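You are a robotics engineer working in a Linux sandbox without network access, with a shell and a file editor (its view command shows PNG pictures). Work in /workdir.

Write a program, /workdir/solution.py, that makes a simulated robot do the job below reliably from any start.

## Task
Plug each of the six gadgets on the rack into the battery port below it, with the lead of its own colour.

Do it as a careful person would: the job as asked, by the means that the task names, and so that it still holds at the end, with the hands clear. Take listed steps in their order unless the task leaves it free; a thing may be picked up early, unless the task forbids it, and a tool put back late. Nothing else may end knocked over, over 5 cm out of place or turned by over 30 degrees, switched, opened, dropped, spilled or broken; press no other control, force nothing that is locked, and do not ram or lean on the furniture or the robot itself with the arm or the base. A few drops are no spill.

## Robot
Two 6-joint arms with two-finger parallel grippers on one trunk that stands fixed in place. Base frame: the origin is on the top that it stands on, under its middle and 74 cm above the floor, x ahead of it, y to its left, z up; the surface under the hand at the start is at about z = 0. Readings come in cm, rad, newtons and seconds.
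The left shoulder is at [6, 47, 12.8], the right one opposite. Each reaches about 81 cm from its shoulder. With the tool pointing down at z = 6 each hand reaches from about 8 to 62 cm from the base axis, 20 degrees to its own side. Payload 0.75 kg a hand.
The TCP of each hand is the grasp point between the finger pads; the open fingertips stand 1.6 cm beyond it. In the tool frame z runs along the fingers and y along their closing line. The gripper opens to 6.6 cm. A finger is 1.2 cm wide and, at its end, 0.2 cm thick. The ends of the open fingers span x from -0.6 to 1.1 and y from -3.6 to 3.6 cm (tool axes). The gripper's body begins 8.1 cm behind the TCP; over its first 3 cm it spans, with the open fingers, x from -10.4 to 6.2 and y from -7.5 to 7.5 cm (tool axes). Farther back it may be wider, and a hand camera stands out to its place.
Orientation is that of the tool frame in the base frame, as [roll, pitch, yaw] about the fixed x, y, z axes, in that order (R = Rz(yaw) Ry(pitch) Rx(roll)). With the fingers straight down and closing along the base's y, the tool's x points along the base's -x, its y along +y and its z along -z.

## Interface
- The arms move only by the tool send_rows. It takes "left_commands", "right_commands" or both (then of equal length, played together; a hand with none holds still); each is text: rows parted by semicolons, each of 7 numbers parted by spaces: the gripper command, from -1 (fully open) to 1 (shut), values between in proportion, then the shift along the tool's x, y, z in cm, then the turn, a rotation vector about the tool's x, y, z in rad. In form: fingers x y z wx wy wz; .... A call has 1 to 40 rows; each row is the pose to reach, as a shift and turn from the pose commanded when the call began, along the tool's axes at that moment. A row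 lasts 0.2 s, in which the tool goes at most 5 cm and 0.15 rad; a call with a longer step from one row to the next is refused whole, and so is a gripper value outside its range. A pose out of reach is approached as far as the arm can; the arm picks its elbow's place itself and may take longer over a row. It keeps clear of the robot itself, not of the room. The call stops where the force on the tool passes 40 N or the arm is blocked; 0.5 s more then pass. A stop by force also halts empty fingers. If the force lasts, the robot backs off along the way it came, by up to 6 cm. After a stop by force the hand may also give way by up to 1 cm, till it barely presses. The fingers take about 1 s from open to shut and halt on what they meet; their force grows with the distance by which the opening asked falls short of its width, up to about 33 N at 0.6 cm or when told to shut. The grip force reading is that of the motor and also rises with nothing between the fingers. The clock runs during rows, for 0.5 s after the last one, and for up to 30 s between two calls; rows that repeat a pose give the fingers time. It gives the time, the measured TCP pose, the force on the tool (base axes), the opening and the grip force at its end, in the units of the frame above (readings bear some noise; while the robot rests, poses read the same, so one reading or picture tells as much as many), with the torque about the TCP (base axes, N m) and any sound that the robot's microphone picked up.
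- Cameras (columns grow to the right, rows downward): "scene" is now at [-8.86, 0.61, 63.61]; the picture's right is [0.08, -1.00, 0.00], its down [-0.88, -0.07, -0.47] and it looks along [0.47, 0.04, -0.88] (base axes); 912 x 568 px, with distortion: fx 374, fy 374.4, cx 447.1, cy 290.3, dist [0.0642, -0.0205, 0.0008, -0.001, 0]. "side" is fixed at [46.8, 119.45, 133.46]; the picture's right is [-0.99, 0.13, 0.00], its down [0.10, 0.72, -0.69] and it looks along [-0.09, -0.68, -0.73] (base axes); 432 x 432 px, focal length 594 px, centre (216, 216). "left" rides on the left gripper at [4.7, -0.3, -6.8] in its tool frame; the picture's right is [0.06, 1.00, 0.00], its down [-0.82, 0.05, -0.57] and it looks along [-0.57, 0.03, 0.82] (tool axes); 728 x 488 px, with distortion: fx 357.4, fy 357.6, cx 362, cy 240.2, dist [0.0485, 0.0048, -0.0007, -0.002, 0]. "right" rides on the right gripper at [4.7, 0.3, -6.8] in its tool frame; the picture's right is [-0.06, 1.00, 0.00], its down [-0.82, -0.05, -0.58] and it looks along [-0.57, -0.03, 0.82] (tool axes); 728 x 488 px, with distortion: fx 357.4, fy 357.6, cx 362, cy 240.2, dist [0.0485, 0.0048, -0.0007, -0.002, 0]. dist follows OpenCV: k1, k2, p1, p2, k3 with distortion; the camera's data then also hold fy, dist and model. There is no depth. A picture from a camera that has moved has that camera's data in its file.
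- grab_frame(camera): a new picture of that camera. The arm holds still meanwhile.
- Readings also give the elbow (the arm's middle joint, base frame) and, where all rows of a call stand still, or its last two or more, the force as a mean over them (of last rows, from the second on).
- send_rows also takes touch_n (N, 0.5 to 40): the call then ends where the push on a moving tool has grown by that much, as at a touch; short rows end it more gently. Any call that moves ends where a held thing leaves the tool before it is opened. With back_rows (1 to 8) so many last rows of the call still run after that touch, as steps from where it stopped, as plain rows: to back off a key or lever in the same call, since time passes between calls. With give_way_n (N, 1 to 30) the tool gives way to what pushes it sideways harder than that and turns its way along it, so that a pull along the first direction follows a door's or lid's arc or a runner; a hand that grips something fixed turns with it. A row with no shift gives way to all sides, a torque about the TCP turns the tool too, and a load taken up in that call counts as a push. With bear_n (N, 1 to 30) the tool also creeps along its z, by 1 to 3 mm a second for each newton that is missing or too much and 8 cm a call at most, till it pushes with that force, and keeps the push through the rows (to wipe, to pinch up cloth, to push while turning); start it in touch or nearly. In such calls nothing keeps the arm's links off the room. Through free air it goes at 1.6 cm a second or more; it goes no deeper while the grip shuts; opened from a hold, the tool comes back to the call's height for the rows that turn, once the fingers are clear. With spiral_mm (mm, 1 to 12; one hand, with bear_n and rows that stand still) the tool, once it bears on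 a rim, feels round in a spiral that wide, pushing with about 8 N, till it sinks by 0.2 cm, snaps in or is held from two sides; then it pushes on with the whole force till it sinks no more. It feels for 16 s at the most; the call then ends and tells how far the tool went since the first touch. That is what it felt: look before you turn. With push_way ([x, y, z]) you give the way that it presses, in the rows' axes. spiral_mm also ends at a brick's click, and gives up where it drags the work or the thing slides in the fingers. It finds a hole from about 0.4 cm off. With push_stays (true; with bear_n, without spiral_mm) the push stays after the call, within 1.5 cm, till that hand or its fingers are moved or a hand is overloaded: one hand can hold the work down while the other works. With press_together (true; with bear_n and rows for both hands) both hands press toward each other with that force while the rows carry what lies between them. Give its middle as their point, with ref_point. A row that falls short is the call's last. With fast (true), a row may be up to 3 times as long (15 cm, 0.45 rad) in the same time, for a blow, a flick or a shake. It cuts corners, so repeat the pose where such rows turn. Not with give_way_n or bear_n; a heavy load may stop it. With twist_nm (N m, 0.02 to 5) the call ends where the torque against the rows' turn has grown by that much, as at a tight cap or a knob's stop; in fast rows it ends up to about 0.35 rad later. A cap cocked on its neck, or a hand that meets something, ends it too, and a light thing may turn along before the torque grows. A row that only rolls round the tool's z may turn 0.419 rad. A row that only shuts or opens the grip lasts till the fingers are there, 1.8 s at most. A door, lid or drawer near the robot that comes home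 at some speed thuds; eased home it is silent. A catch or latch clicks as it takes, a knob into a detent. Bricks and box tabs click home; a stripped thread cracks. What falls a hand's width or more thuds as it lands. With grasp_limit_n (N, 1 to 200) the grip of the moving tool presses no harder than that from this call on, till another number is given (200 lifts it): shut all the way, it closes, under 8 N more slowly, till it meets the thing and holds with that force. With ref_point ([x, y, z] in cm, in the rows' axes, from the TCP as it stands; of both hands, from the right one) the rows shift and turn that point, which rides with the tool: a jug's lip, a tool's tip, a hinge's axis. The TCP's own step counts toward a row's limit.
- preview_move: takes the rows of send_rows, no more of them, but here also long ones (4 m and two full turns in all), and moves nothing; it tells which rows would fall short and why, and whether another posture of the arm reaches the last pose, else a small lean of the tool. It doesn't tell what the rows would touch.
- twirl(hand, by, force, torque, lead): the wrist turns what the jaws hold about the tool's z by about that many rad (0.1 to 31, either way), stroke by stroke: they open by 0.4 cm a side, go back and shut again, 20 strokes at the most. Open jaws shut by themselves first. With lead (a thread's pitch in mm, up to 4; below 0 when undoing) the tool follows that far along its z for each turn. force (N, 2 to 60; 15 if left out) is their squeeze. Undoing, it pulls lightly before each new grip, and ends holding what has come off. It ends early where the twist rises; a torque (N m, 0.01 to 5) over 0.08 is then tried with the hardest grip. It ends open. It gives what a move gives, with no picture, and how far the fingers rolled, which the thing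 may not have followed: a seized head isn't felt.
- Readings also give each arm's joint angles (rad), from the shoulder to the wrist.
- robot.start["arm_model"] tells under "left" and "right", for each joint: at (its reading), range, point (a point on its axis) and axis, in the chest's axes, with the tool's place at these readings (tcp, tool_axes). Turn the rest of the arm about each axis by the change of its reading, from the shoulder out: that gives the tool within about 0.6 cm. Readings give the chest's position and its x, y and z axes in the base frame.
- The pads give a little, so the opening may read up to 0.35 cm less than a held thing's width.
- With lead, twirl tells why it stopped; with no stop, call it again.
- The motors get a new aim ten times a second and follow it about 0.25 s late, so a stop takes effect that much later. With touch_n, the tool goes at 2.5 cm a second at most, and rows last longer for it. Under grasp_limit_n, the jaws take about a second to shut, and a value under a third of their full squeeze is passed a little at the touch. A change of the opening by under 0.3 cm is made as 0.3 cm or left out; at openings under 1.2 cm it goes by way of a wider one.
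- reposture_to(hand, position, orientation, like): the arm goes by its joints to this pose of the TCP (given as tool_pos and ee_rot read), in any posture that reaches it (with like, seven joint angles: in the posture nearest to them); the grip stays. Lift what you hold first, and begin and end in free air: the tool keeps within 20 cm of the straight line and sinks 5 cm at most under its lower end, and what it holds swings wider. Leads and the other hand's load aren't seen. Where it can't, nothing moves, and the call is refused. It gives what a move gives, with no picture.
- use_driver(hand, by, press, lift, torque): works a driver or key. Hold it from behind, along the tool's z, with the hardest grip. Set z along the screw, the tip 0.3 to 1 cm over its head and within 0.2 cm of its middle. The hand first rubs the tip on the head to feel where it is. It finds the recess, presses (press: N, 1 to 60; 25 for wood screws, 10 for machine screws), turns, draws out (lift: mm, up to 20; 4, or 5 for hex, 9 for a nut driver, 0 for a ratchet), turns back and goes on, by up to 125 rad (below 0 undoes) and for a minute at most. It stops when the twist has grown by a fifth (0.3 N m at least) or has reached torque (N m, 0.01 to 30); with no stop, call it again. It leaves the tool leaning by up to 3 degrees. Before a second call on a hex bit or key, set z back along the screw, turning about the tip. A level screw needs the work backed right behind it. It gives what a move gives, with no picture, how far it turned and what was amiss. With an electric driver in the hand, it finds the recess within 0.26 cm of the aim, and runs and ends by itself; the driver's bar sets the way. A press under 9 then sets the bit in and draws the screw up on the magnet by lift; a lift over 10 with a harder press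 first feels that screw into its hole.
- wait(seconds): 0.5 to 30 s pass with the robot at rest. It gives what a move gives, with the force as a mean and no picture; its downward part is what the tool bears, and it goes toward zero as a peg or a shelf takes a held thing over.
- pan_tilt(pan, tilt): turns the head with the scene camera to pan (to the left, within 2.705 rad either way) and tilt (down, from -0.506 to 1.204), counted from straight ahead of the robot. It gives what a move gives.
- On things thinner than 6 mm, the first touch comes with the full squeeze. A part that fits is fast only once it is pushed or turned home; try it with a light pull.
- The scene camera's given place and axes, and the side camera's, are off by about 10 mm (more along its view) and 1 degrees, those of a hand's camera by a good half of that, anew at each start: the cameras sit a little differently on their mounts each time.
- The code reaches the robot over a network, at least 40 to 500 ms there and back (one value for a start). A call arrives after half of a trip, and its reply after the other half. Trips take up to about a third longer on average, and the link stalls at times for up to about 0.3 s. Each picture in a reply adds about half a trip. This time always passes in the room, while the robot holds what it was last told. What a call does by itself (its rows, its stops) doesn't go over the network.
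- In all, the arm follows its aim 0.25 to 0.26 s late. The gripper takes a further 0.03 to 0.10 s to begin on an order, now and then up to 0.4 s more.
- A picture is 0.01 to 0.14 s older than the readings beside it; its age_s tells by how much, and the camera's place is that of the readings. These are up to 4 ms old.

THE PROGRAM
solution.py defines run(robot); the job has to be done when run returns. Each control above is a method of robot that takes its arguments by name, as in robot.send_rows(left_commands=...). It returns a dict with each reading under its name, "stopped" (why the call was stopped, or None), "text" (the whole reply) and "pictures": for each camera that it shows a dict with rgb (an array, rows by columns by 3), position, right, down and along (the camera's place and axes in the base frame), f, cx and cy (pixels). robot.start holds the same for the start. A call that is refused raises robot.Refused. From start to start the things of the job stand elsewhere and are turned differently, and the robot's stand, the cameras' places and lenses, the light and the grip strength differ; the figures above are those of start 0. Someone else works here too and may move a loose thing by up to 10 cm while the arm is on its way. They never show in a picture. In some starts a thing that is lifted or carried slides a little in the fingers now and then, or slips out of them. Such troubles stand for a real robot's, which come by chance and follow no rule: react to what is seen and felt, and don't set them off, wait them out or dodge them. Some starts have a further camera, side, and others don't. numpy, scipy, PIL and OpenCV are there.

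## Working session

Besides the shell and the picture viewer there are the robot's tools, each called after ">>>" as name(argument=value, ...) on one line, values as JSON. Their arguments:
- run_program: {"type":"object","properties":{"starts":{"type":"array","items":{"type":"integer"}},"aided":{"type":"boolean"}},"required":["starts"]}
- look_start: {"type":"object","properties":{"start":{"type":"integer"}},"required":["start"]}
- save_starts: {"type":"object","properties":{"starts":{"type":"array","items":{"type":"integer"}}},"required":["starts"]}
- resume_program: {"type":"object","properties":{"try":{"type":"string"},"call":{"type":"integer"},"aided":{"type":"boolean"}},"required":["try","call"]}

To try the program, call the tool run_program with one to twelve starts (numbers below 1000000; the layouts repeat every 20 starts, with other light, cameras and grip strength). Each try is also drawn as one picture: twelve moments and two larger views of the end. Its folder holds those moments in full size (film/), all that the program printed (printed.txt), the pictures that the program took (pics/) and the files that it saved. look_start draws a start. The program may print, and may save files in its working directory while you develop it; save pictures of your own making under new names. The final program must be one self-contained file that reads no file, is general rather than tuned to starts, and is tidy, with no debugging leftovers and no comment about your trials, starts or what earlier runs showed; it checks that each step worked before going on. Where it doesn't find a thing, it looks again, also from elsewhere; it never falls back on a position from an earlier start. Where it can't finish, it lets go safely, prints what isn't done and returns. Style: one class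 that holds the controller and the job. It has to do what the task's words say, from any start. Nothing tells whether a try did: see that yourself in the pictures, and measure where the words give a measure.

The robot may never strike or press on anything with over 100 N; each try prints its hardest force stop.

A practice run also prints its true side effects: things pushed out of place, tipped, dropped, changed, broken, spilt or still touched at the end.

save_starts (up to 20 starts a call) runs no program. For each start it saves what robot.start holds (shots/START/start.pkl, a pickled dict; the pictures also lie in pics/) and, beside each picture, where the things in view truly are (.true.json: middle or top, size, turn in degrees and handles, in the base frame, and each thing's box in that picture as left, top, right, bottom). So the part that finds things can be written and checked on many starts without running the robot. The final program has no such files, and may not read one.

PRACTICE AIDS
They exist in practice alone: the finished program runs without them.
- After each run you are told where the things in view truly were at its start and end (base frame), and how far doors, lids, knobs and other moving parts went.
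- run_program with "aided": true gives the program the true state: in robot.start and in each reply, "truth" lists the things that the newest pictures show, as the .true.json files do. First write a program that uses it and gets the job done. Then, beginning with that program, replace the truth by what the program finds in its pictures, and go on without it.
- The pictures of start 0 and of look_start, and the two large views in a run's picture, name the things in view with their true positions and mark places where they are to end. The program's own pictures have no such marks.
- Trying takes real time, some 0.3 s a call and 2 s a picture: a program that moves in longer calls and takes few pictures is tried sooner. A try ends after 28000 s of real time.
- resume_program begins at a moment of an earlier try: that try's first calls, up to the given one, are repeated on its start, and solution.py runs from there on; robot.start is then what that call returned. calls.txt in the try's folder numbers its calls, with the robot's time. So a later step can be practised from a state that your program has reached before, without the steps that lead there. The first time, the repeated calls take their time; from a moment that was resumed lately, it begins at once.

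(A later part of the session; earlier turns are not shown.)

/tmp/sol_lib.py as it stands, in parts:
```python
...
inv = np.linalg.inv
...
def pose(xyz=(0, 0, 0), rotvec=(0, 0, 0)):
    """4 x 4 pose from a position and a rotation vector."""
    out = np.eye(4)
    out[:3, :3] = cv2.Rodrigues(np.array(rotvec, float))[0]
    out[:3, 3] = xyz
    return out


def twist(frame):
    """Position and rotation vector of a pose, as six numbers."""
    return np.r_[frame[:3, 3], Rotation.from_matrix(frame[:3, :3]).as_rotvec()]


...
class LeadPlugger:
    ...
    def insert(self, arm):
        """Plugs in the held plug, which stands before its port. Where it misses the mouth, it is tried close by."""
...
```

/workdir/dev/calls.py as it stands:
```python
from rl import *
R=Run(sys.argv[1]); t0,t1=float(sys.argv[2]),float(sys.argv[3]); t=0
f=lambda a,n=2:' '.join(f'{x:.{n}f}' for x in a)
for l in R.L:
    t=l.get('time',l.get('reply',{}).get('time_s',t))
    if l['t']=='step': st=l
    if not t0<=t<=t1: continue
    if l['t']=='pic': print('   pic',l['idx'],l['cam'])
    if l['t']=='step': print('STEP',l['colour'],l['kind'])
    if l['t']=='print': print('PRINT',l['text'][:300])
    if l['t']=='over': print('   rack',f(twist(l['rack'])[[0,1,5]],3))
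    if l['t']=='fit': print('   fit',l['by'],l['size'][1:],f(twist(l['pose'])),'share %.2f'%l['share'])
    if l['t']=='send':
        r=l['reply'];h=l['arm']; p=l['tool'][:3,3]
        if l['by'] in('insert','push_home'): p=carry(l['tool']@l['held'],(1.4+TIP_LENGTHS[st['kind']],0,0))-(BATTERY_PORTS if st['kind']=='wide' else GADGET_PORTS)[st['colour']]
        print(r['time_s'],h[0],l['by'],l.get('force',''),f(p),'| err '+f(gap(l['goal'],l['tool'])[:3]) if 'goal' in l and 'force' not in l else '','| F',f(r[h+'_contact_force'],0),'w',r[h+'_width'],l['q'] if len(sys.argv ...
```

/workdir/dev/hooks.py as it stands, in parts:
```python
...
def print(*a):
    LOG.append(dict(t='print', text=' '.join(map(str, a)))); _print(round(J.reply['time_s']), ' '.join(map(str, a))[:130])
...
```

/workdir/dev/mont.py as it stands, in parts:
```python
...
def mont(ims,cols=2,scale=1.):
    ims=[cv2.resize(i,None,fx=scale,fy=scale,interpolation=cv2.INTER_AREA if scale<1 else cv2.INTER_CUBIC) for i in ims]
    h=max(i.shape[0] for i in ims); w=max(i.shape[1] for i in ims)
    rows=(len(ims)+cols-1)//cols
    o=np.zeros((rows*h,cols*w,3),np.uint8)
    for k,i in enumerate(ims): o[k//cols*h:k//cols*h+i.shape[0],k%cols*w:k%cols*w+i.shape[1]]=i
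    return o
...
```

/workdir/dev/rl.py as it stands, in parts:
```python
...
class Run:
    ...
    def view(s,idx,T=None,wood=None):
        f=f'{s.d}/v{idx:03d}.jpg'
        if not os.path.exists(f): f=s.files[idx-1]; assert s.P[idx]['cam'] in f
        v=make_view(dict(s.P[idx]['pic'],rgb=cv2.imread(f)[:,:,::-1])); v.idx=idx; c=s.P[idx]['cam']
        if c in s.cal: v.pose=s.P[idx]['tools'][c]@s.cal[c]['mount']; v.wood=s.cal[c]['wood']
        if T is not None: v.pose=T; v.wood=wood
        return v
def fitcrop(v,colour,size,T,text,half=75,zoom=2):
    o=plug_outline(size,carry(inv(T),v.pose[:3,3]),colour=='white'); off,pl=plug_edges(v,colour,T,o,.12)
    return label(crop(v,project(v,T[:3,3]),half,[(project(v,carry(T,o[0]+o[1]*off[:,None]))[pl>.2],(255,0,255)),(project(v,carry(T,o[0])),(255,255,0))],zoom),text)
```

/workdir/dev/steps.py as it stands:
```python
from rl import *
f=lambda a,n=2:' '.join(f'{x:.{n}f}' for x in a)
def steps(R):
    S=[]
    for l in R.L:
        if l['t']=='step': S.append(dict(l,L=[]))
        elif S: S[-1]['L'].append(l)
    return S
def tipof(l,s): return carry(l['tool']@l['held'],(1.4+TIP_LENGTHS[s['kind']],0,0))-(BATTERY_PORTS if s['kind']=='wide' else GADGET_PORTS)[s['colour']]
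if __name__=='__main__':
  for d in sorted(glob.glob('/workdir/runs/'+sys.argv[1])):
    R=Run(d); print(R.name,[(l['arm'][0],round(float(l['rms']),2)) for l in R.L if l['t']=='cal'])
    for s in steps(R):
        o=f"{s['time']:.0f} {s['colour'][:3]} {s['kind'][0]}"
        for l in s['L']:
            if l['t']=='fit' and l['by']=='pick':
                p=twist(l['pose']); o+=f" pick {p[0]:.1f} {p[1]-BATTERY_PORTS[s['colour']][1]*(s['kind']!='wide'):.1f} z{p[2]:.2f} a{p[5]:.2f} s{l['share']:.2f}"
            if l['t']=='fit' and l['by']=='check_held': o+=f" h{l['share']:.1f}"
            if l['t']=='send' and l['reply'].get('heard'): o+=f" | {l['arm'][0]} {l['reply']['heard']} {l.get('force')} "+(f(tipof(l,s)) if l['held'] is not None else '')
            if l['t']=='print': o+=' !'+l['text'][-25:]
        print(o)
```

View /tmp/b.png

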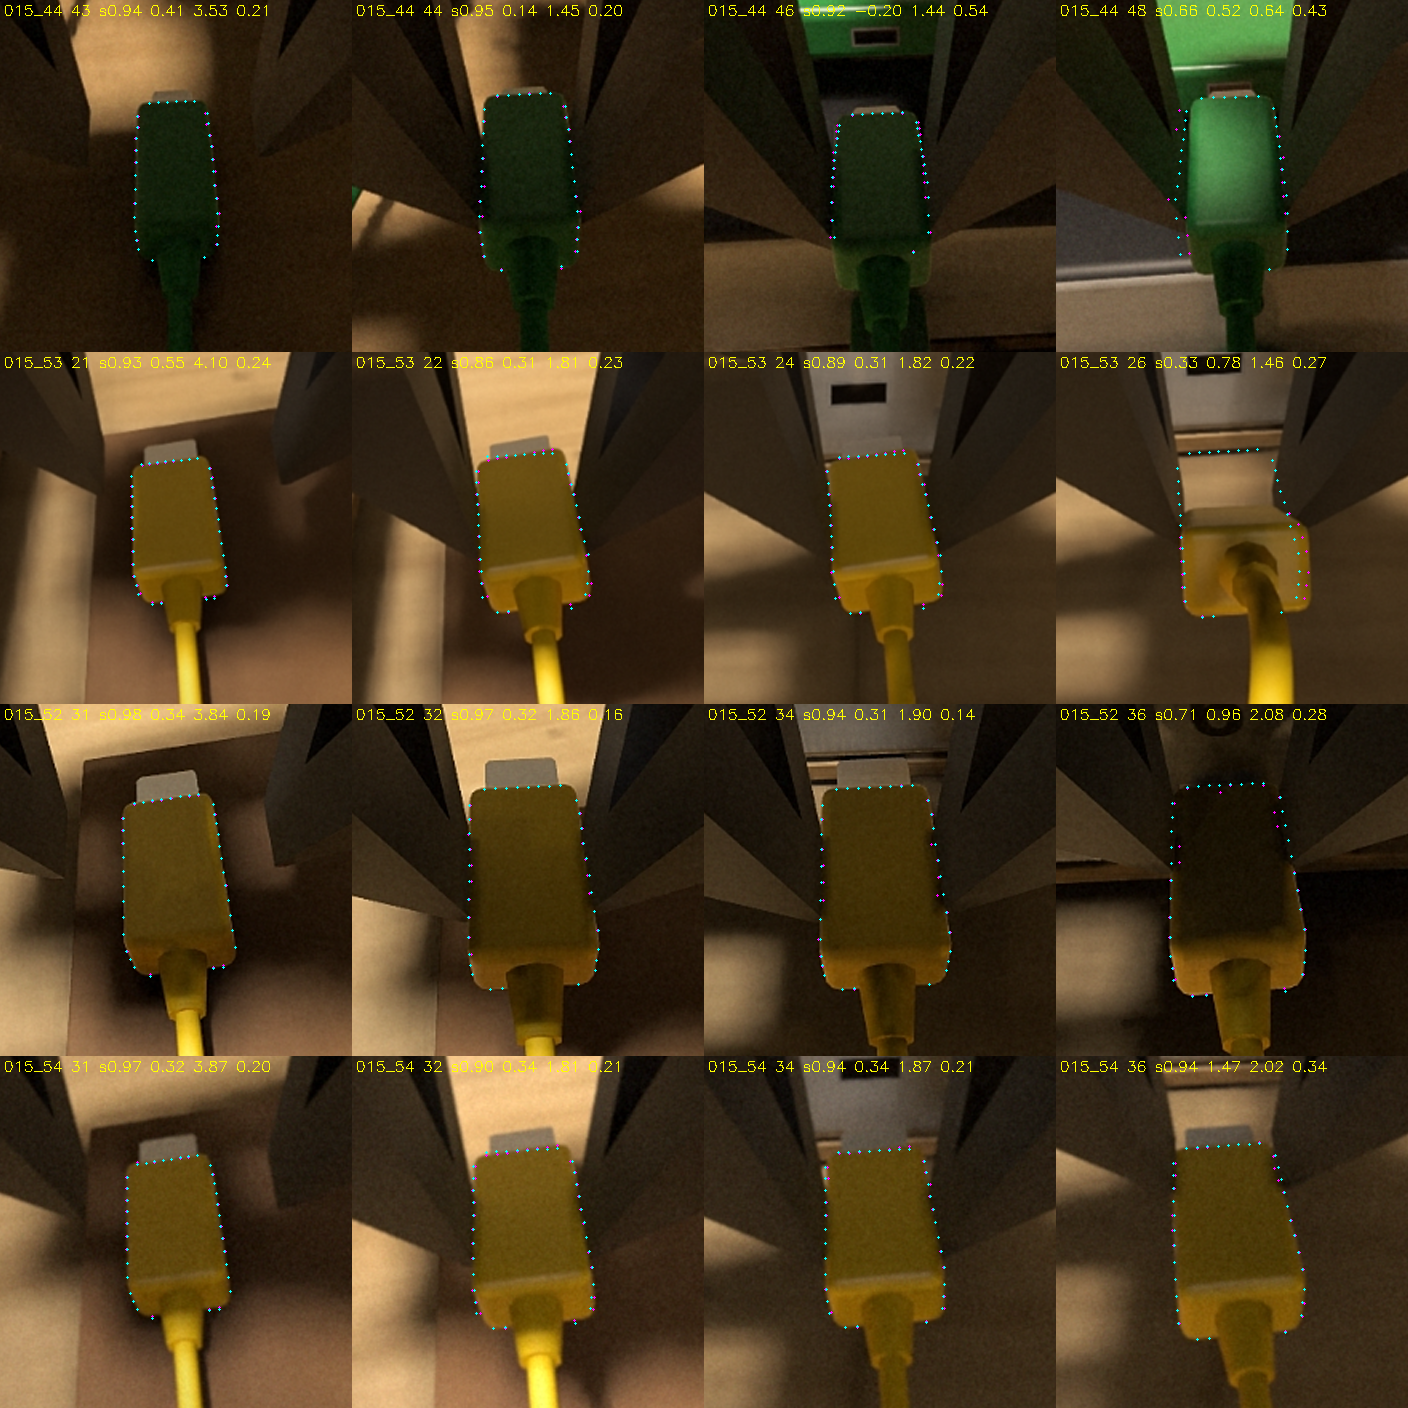

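```bash
cd /workdir && python3 dev/calls.py 015_start2 545 572 | cut -c1-120; python3 dev/calls.py 015_start2 676 708 | grep -v set_on| cut -c1-120;  python3 dev/calls.py 015_start54 280 303 | cut -c1-140; cat > dev/win.py <<'E'
from steps import *
import collections
D=collections.defaultdict(list); H=collections.defaultdict(list)
for pat in sys.argv[1:]:
  for d in sorted(glob.glob('/workdir/runs/'+pat)):
    R=Run(d)
    for s in steps(R):
        L=s['L']; I=[k for k,l in enumerate(L) if l['t']=='port']
        for a,b in zip(I,I[1:]+[len(L)]):
            P=[l for l in L[a:b] if l['t']=='send' and l.get('force')==3]
            if not P: continue
            ok=any('snap' in l['reply'].get('heard','') for l in L[a:b] if l['t']=='send')
            D[s['kind']].append((*tipof(P[0],s),ok,a==I[0]))
            if a==I[0]: H[s['colour'],s['kind']].append(P[0]['held'][[0,2],3])
for k,a in D.items():
    a=np.array(a); a=a[np.abs(a[:,0]-.2)<.35]; print(k,'first-try',int(a[a[:,4]>0,3].sum()),'/',int(a[:,4].sum()),' '.join(f"{z:.2f}:{int(a[m,3].sum())}/{m.sum()}" for z in np.arange(-.4,.3,.05) for m in [np.abs(a[:,2]-z)<=.025] if m.any()))
print(' '.join(f"{k[0][0]}{k[1][0]} x{np.mean(a,0)[0]:.2f} z{np.min(a,0)[1]:.2f}-{np.max(a,0)[1]:.2f}" for k,a in H.items()))
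E
python3 dev/win.py '014*' '015*'
```

```text
546.1 r push_home 15 0.41 0.06 -0.05  | F -15 -2 -6 w 1.6   
549.6 r push_home 18 0.75 0.05 -0.02  | F -14 -0 -6 w 1.6   
554.1 l hold_rack  1.98 13.96 9.73 | err -0.01 -0.17 0.29 | F 1 -1 2 w 0.38  snap 
556.0 l hold_rack  2.05 14.15 7.67 | err 0.07 0.03 0.24 | F -1 2 5 w 0.34   
558.4 l hold_rack -0.24 2.06 14.16 7.68  | F -1 3 19 w 0.34   
560.1 l hold_rack -8 2.07 14.17 7.67  | F 10 -5 22 w 0.38   
562.2 r push_home 0.0 0.85 -0.03 -0.03  | F 2 2 -3 w 1.6   
563.4 l let_go 0.0 2.02 14.14 7.67  | F 8 -3 11 w 0.46   
565.3 l let_go  -1.57 15.32 13.77  | F 1 0 -4 w 0.38   
PRINT blue wide plug: the left hand has not arrived
566.5 l let_go  -2.60 15.41 14.93 | err -0.93 -0.17 -1.07 | F 0 -1 -4 w 0.38   
567.8 r let_go  -1.57 4.36 4.20  | F 2 3 0 w 2.77   
569.9 r let_go  -5.27 4.23 15.44 | err -0.17 -0.02 -0.03 | F -0 0 -4 w 2.77   
STEP blue narrow
   pic 70 scene
   rack 35.727 -11.778 0.055
680.6 l lay_lead  -4.63 11.92 4.19 | err 0.05 0.07 -0.00 | F -4 8 1 w 1.6   
   pic 84 scene
   rack 35.727 -11.778 0.055
   pic 85 left
   fit check_held (1.7, 1.2) -4.52 11.96 3.07 -0.00 0.02 0.00 share 0.91
692.2 l push_home 3 0.18 -0.02 -0.09  | F -5 2 0 w 1.6   
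694.8 l push_home 8 0.34 0.03 -0.07  | F -8 -3 -2 w 1.6   
698.5 l push_home 12 0.42 0.02 -0.06  | F -13 3 -3 w 1.6   
702.0 l push_home 15 2.28 0.79 -0.04  | F -7 0 -7 w 1.6  snap 
703.6 l push_home 0.0 2.29 0.80 -0.03  | F -2 6 -5 w 1.6   
704.9 l let_go  -0.13 12.64 4.07  | F -3 4 -2 w 2.77   
707.0 l let_go  -3.84 12.52 15.40 | err 0.01 -0.06 -0.01 | F 0 -1 -4 w 2.77   
STEP red narrow
   pic 86 scene
   rack 36.792 -11.118 0.020
280.3 r push_home 15 0.64 0.02 0.15  | F -19 -2 2 w 1.58   
282.8 r push_home 18 0.80 0.02 0.22  | F -24 -3 -3 w 1.58   
286.3 r push_home 21 0.85 0.02 0.23  | F -25 -4 3 w 1.58   
289.8 r push_home 24 0.87 0.02 0.24  | F -29 -7 2 w 1.58   
293.4 r push_home 27 0.88 0.02 0.24  | F -27 -4 2 w 1.58   
296.4 r push_home 30 0.87 0.01 0.21  | F 0 -1 -5 w 1.58   stopped in row 12 (right hand): the force on the tool passed its limit
297.7 r push_home 0.0 0.86 0.01 0.20  | F -0 0 -8 w 1.58   
299.7 r insert  -0.97 0.44 0.66  | F 0 0 -1 w 0.0   stopped in row 5 (right hand): the held thing left the tool; the comma
PRINT yellow wide plug: stopped in row 5 (right hand): the held thing left the tool; the commanded pose is now the measured one
301.0 l let_go 0.0 1.37 -0.55 8.10  | F 4 -6 -3 w 0.39   
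302.7 l let_go  0.52 1.33 17.05 | err 0.08 -0.07 1.34 | F 2 -2 -4 w 0.39   
wide first-try 99 / 108 -0.30:0/1 -0.25:1/3 -0.20:1/2 -0.15:6/8 -0.10:47/52 -0.05:29/33 -0.00:12/13 0.05:4/6 0.10:2/4 0.15:0/1 0.20:0/1
round first-try 34 / 34 -0.20:2/2 -0.15:4/4 -0.10:12/12 -0.05:7/7 -0.00:5/5 0.10:3/3 0.15:1/1
narrow first-try 56 / 67 -0.40:1/1 -0.30:2/2 -0.25:5/5 -0.20:8/8 -0.15:13/13 -0.10:11/12 -0.05:13/13 -0.00:6/11 0.05:3/7 0.10:2/5 0.15:3/5 0.25:0/1
yw x0.31 z1.18-1.94 yr x0.21 z1.41-1.70 gw x0.33 z1.06-1.41 gn x0.22 z1.24-1.56 ww x0.23 z1.14-1.67 wn x0.27 z1.24-1.56 bw x0.25 z1.03-1.59 rw x0.31 z1.10-1.52 bn x0.20 z0.97-1.64 rn x0.18 z1.37-1.67 ow x0.20 z1.36-1.67 or x0.16 z1.33-1.79
```

```bash
cd /workdir && cat > /tmp/b.py <<'E'
import sys; sys.path.insert(0,'/workdir/dev')
from steps import *
ims=[]; keys=set()
for d in sorted(glob.glob('/workdir/runs/015*')):
  R=Run(d)
  for l in R.L:
    if l['t']=='pic': keys|=set(l['keys'])
    if l['t']=='send':
      for k in l['reply']:
        if 'as far' in k: print(R.name,l['by'],l.get('force'),k,l['reply'][k])
      if l['reply']['stopped']: print(R.name,l['by'],l.get('force'),l['reply']['stopped'][:80])
  for l in R.fits:
    i=l['views'][0][0]
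    if l['colour']=='white' and l['by']=='check_held' and l['share']<.8:
        v=R.view(i); h=twist(inv(R.P[i]['tools'][R.P[i]['cam']])@l['pose']@pose(rotvec=(0,np.pi,0)))
        ims.append(fitcrop(v,l['colour'],l['size'],l['pose'],f"{R.name} {i} s{l['share']:.2f} "+f(h[[0,2,4]]),110,1.6))
print(keys)
cv2.imwrite('/tmp/b.png',mont(ims[:8],4))
E
python3 /tmp/b.py
```

```text
015_2 hold_rack -8 left hand out of reach, approached as far as the arm can row 5 (row 5: the arm would meet the other arm; short by 0.5 cm and 0.0 rad)
015_26 push_home 21 stopped in row 13 (right hand): the arm was blocked; the commanded pose is now t
015_37 push_home 18 stopped in row 13 (left hand): the arm was blocked; the commanded pose is now th
015_37 push_home 21 stopped in row 13 (left hand): the arm was blocked; the commanded pose is now th
015_44 push_home 24 stopped in row 13 (right hand): the arm was blocked; the commanded pose is now t
015_44 push_home 27 stopped in row 17 (right hand): the arm was blocked; the commanded pose is now t
015_44 push_home 30 stopped in row 16 (right hand): the arm was blocked; the commanded pose is now t
015_44 push_home 24 stopped in row 13 (right hand): the arm was blocked; the commanded pose is now t
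015_44 push_home 27 stopped in row 17 (right hand): the arm was blocked; the commanded pose is now t
015_44 push_home 30 stopped in row 16 (right hand): the arm was blocked; the commanded pose is now t
015_44 push_home 24 stopped in row 12 (right hand): the arm was blocked; the commanded pose is now t
015_44 push_home 27 stopped in row 17 (right hand): the arm was blocked; the commanded pose is now t
015_44 push_home 30 stopped in row 16 (right hand): the arm was blocked; the commanded pose is now t
015_44 push_home 24 stopped in row 12 (right hand): the arm was blocked; the commanded pose is now t
015_44 push_home 27 stopped in row 17 (right hand): the arm was blocked; the commanded pose is now t
015_44 push_home 30 stopped in row 16 (right hand): the arm was blocked; the commanded pose is now t
015_44 push_home 18 stopped in row 13 (left hand): the arm was blocked; the commanded pose is now th
015_47 push_home 18 stopped in row 13 (right hand): the arm was blocked; the commanded pose is now t
015_49 push_home 21 stopped in row 13 (right hand): the arm was blocked; the commanded pose is now t
015_49 push_home 18 stopped in row 12 (left hand): the arm was blocked; the commanded pose is now th
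015_49 push_home 21 stopped in row 16 (left hand): the arm was blocked; the commanded pose is now th
015_49 push_home 24 stopped in row 16 (left hand): the arm was blocked; the commanded pose is now th
015_49 push_home 18 stopped in row 12 (left hand): the arm was blocked; the commanded pose is now th
015_49 push_home 21 stopped in row 16 (left hand): the arm was blocked; the commanded pose is now th
015_52 push_home 30 stopped in row 13 (right hand): the arm was blocked (hand on something outside);
015_53 push_home 18 stopped in row 13 (right hand): the arm was blocked; the commanded pose is now t
015_53 push_home 18 stopped in row 13 (left hand): the arm was blocked; the commanded pose is now th
015_53 push_home 21 stopped in row 17 (left hand): the arm was blocked; the commanded pose is now th
015_54 push_home 30 stopped in row 12 (right hand): the force on the tool passed its limit at 40 N (
015_54 insert None stopped in row 5 (right hand): the held thing left the tool; the commanded pose 
015_54 push_home 18 stopped in row 12 (left hand): the arm was blocked; the commanded pose is now th
015_56 push_home 18 stopped in row 13 (left hand): the arm was blocked; the commanded pose is now th
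{'stopped', 'truth', 'pictures', 'text', 'taken'}
```

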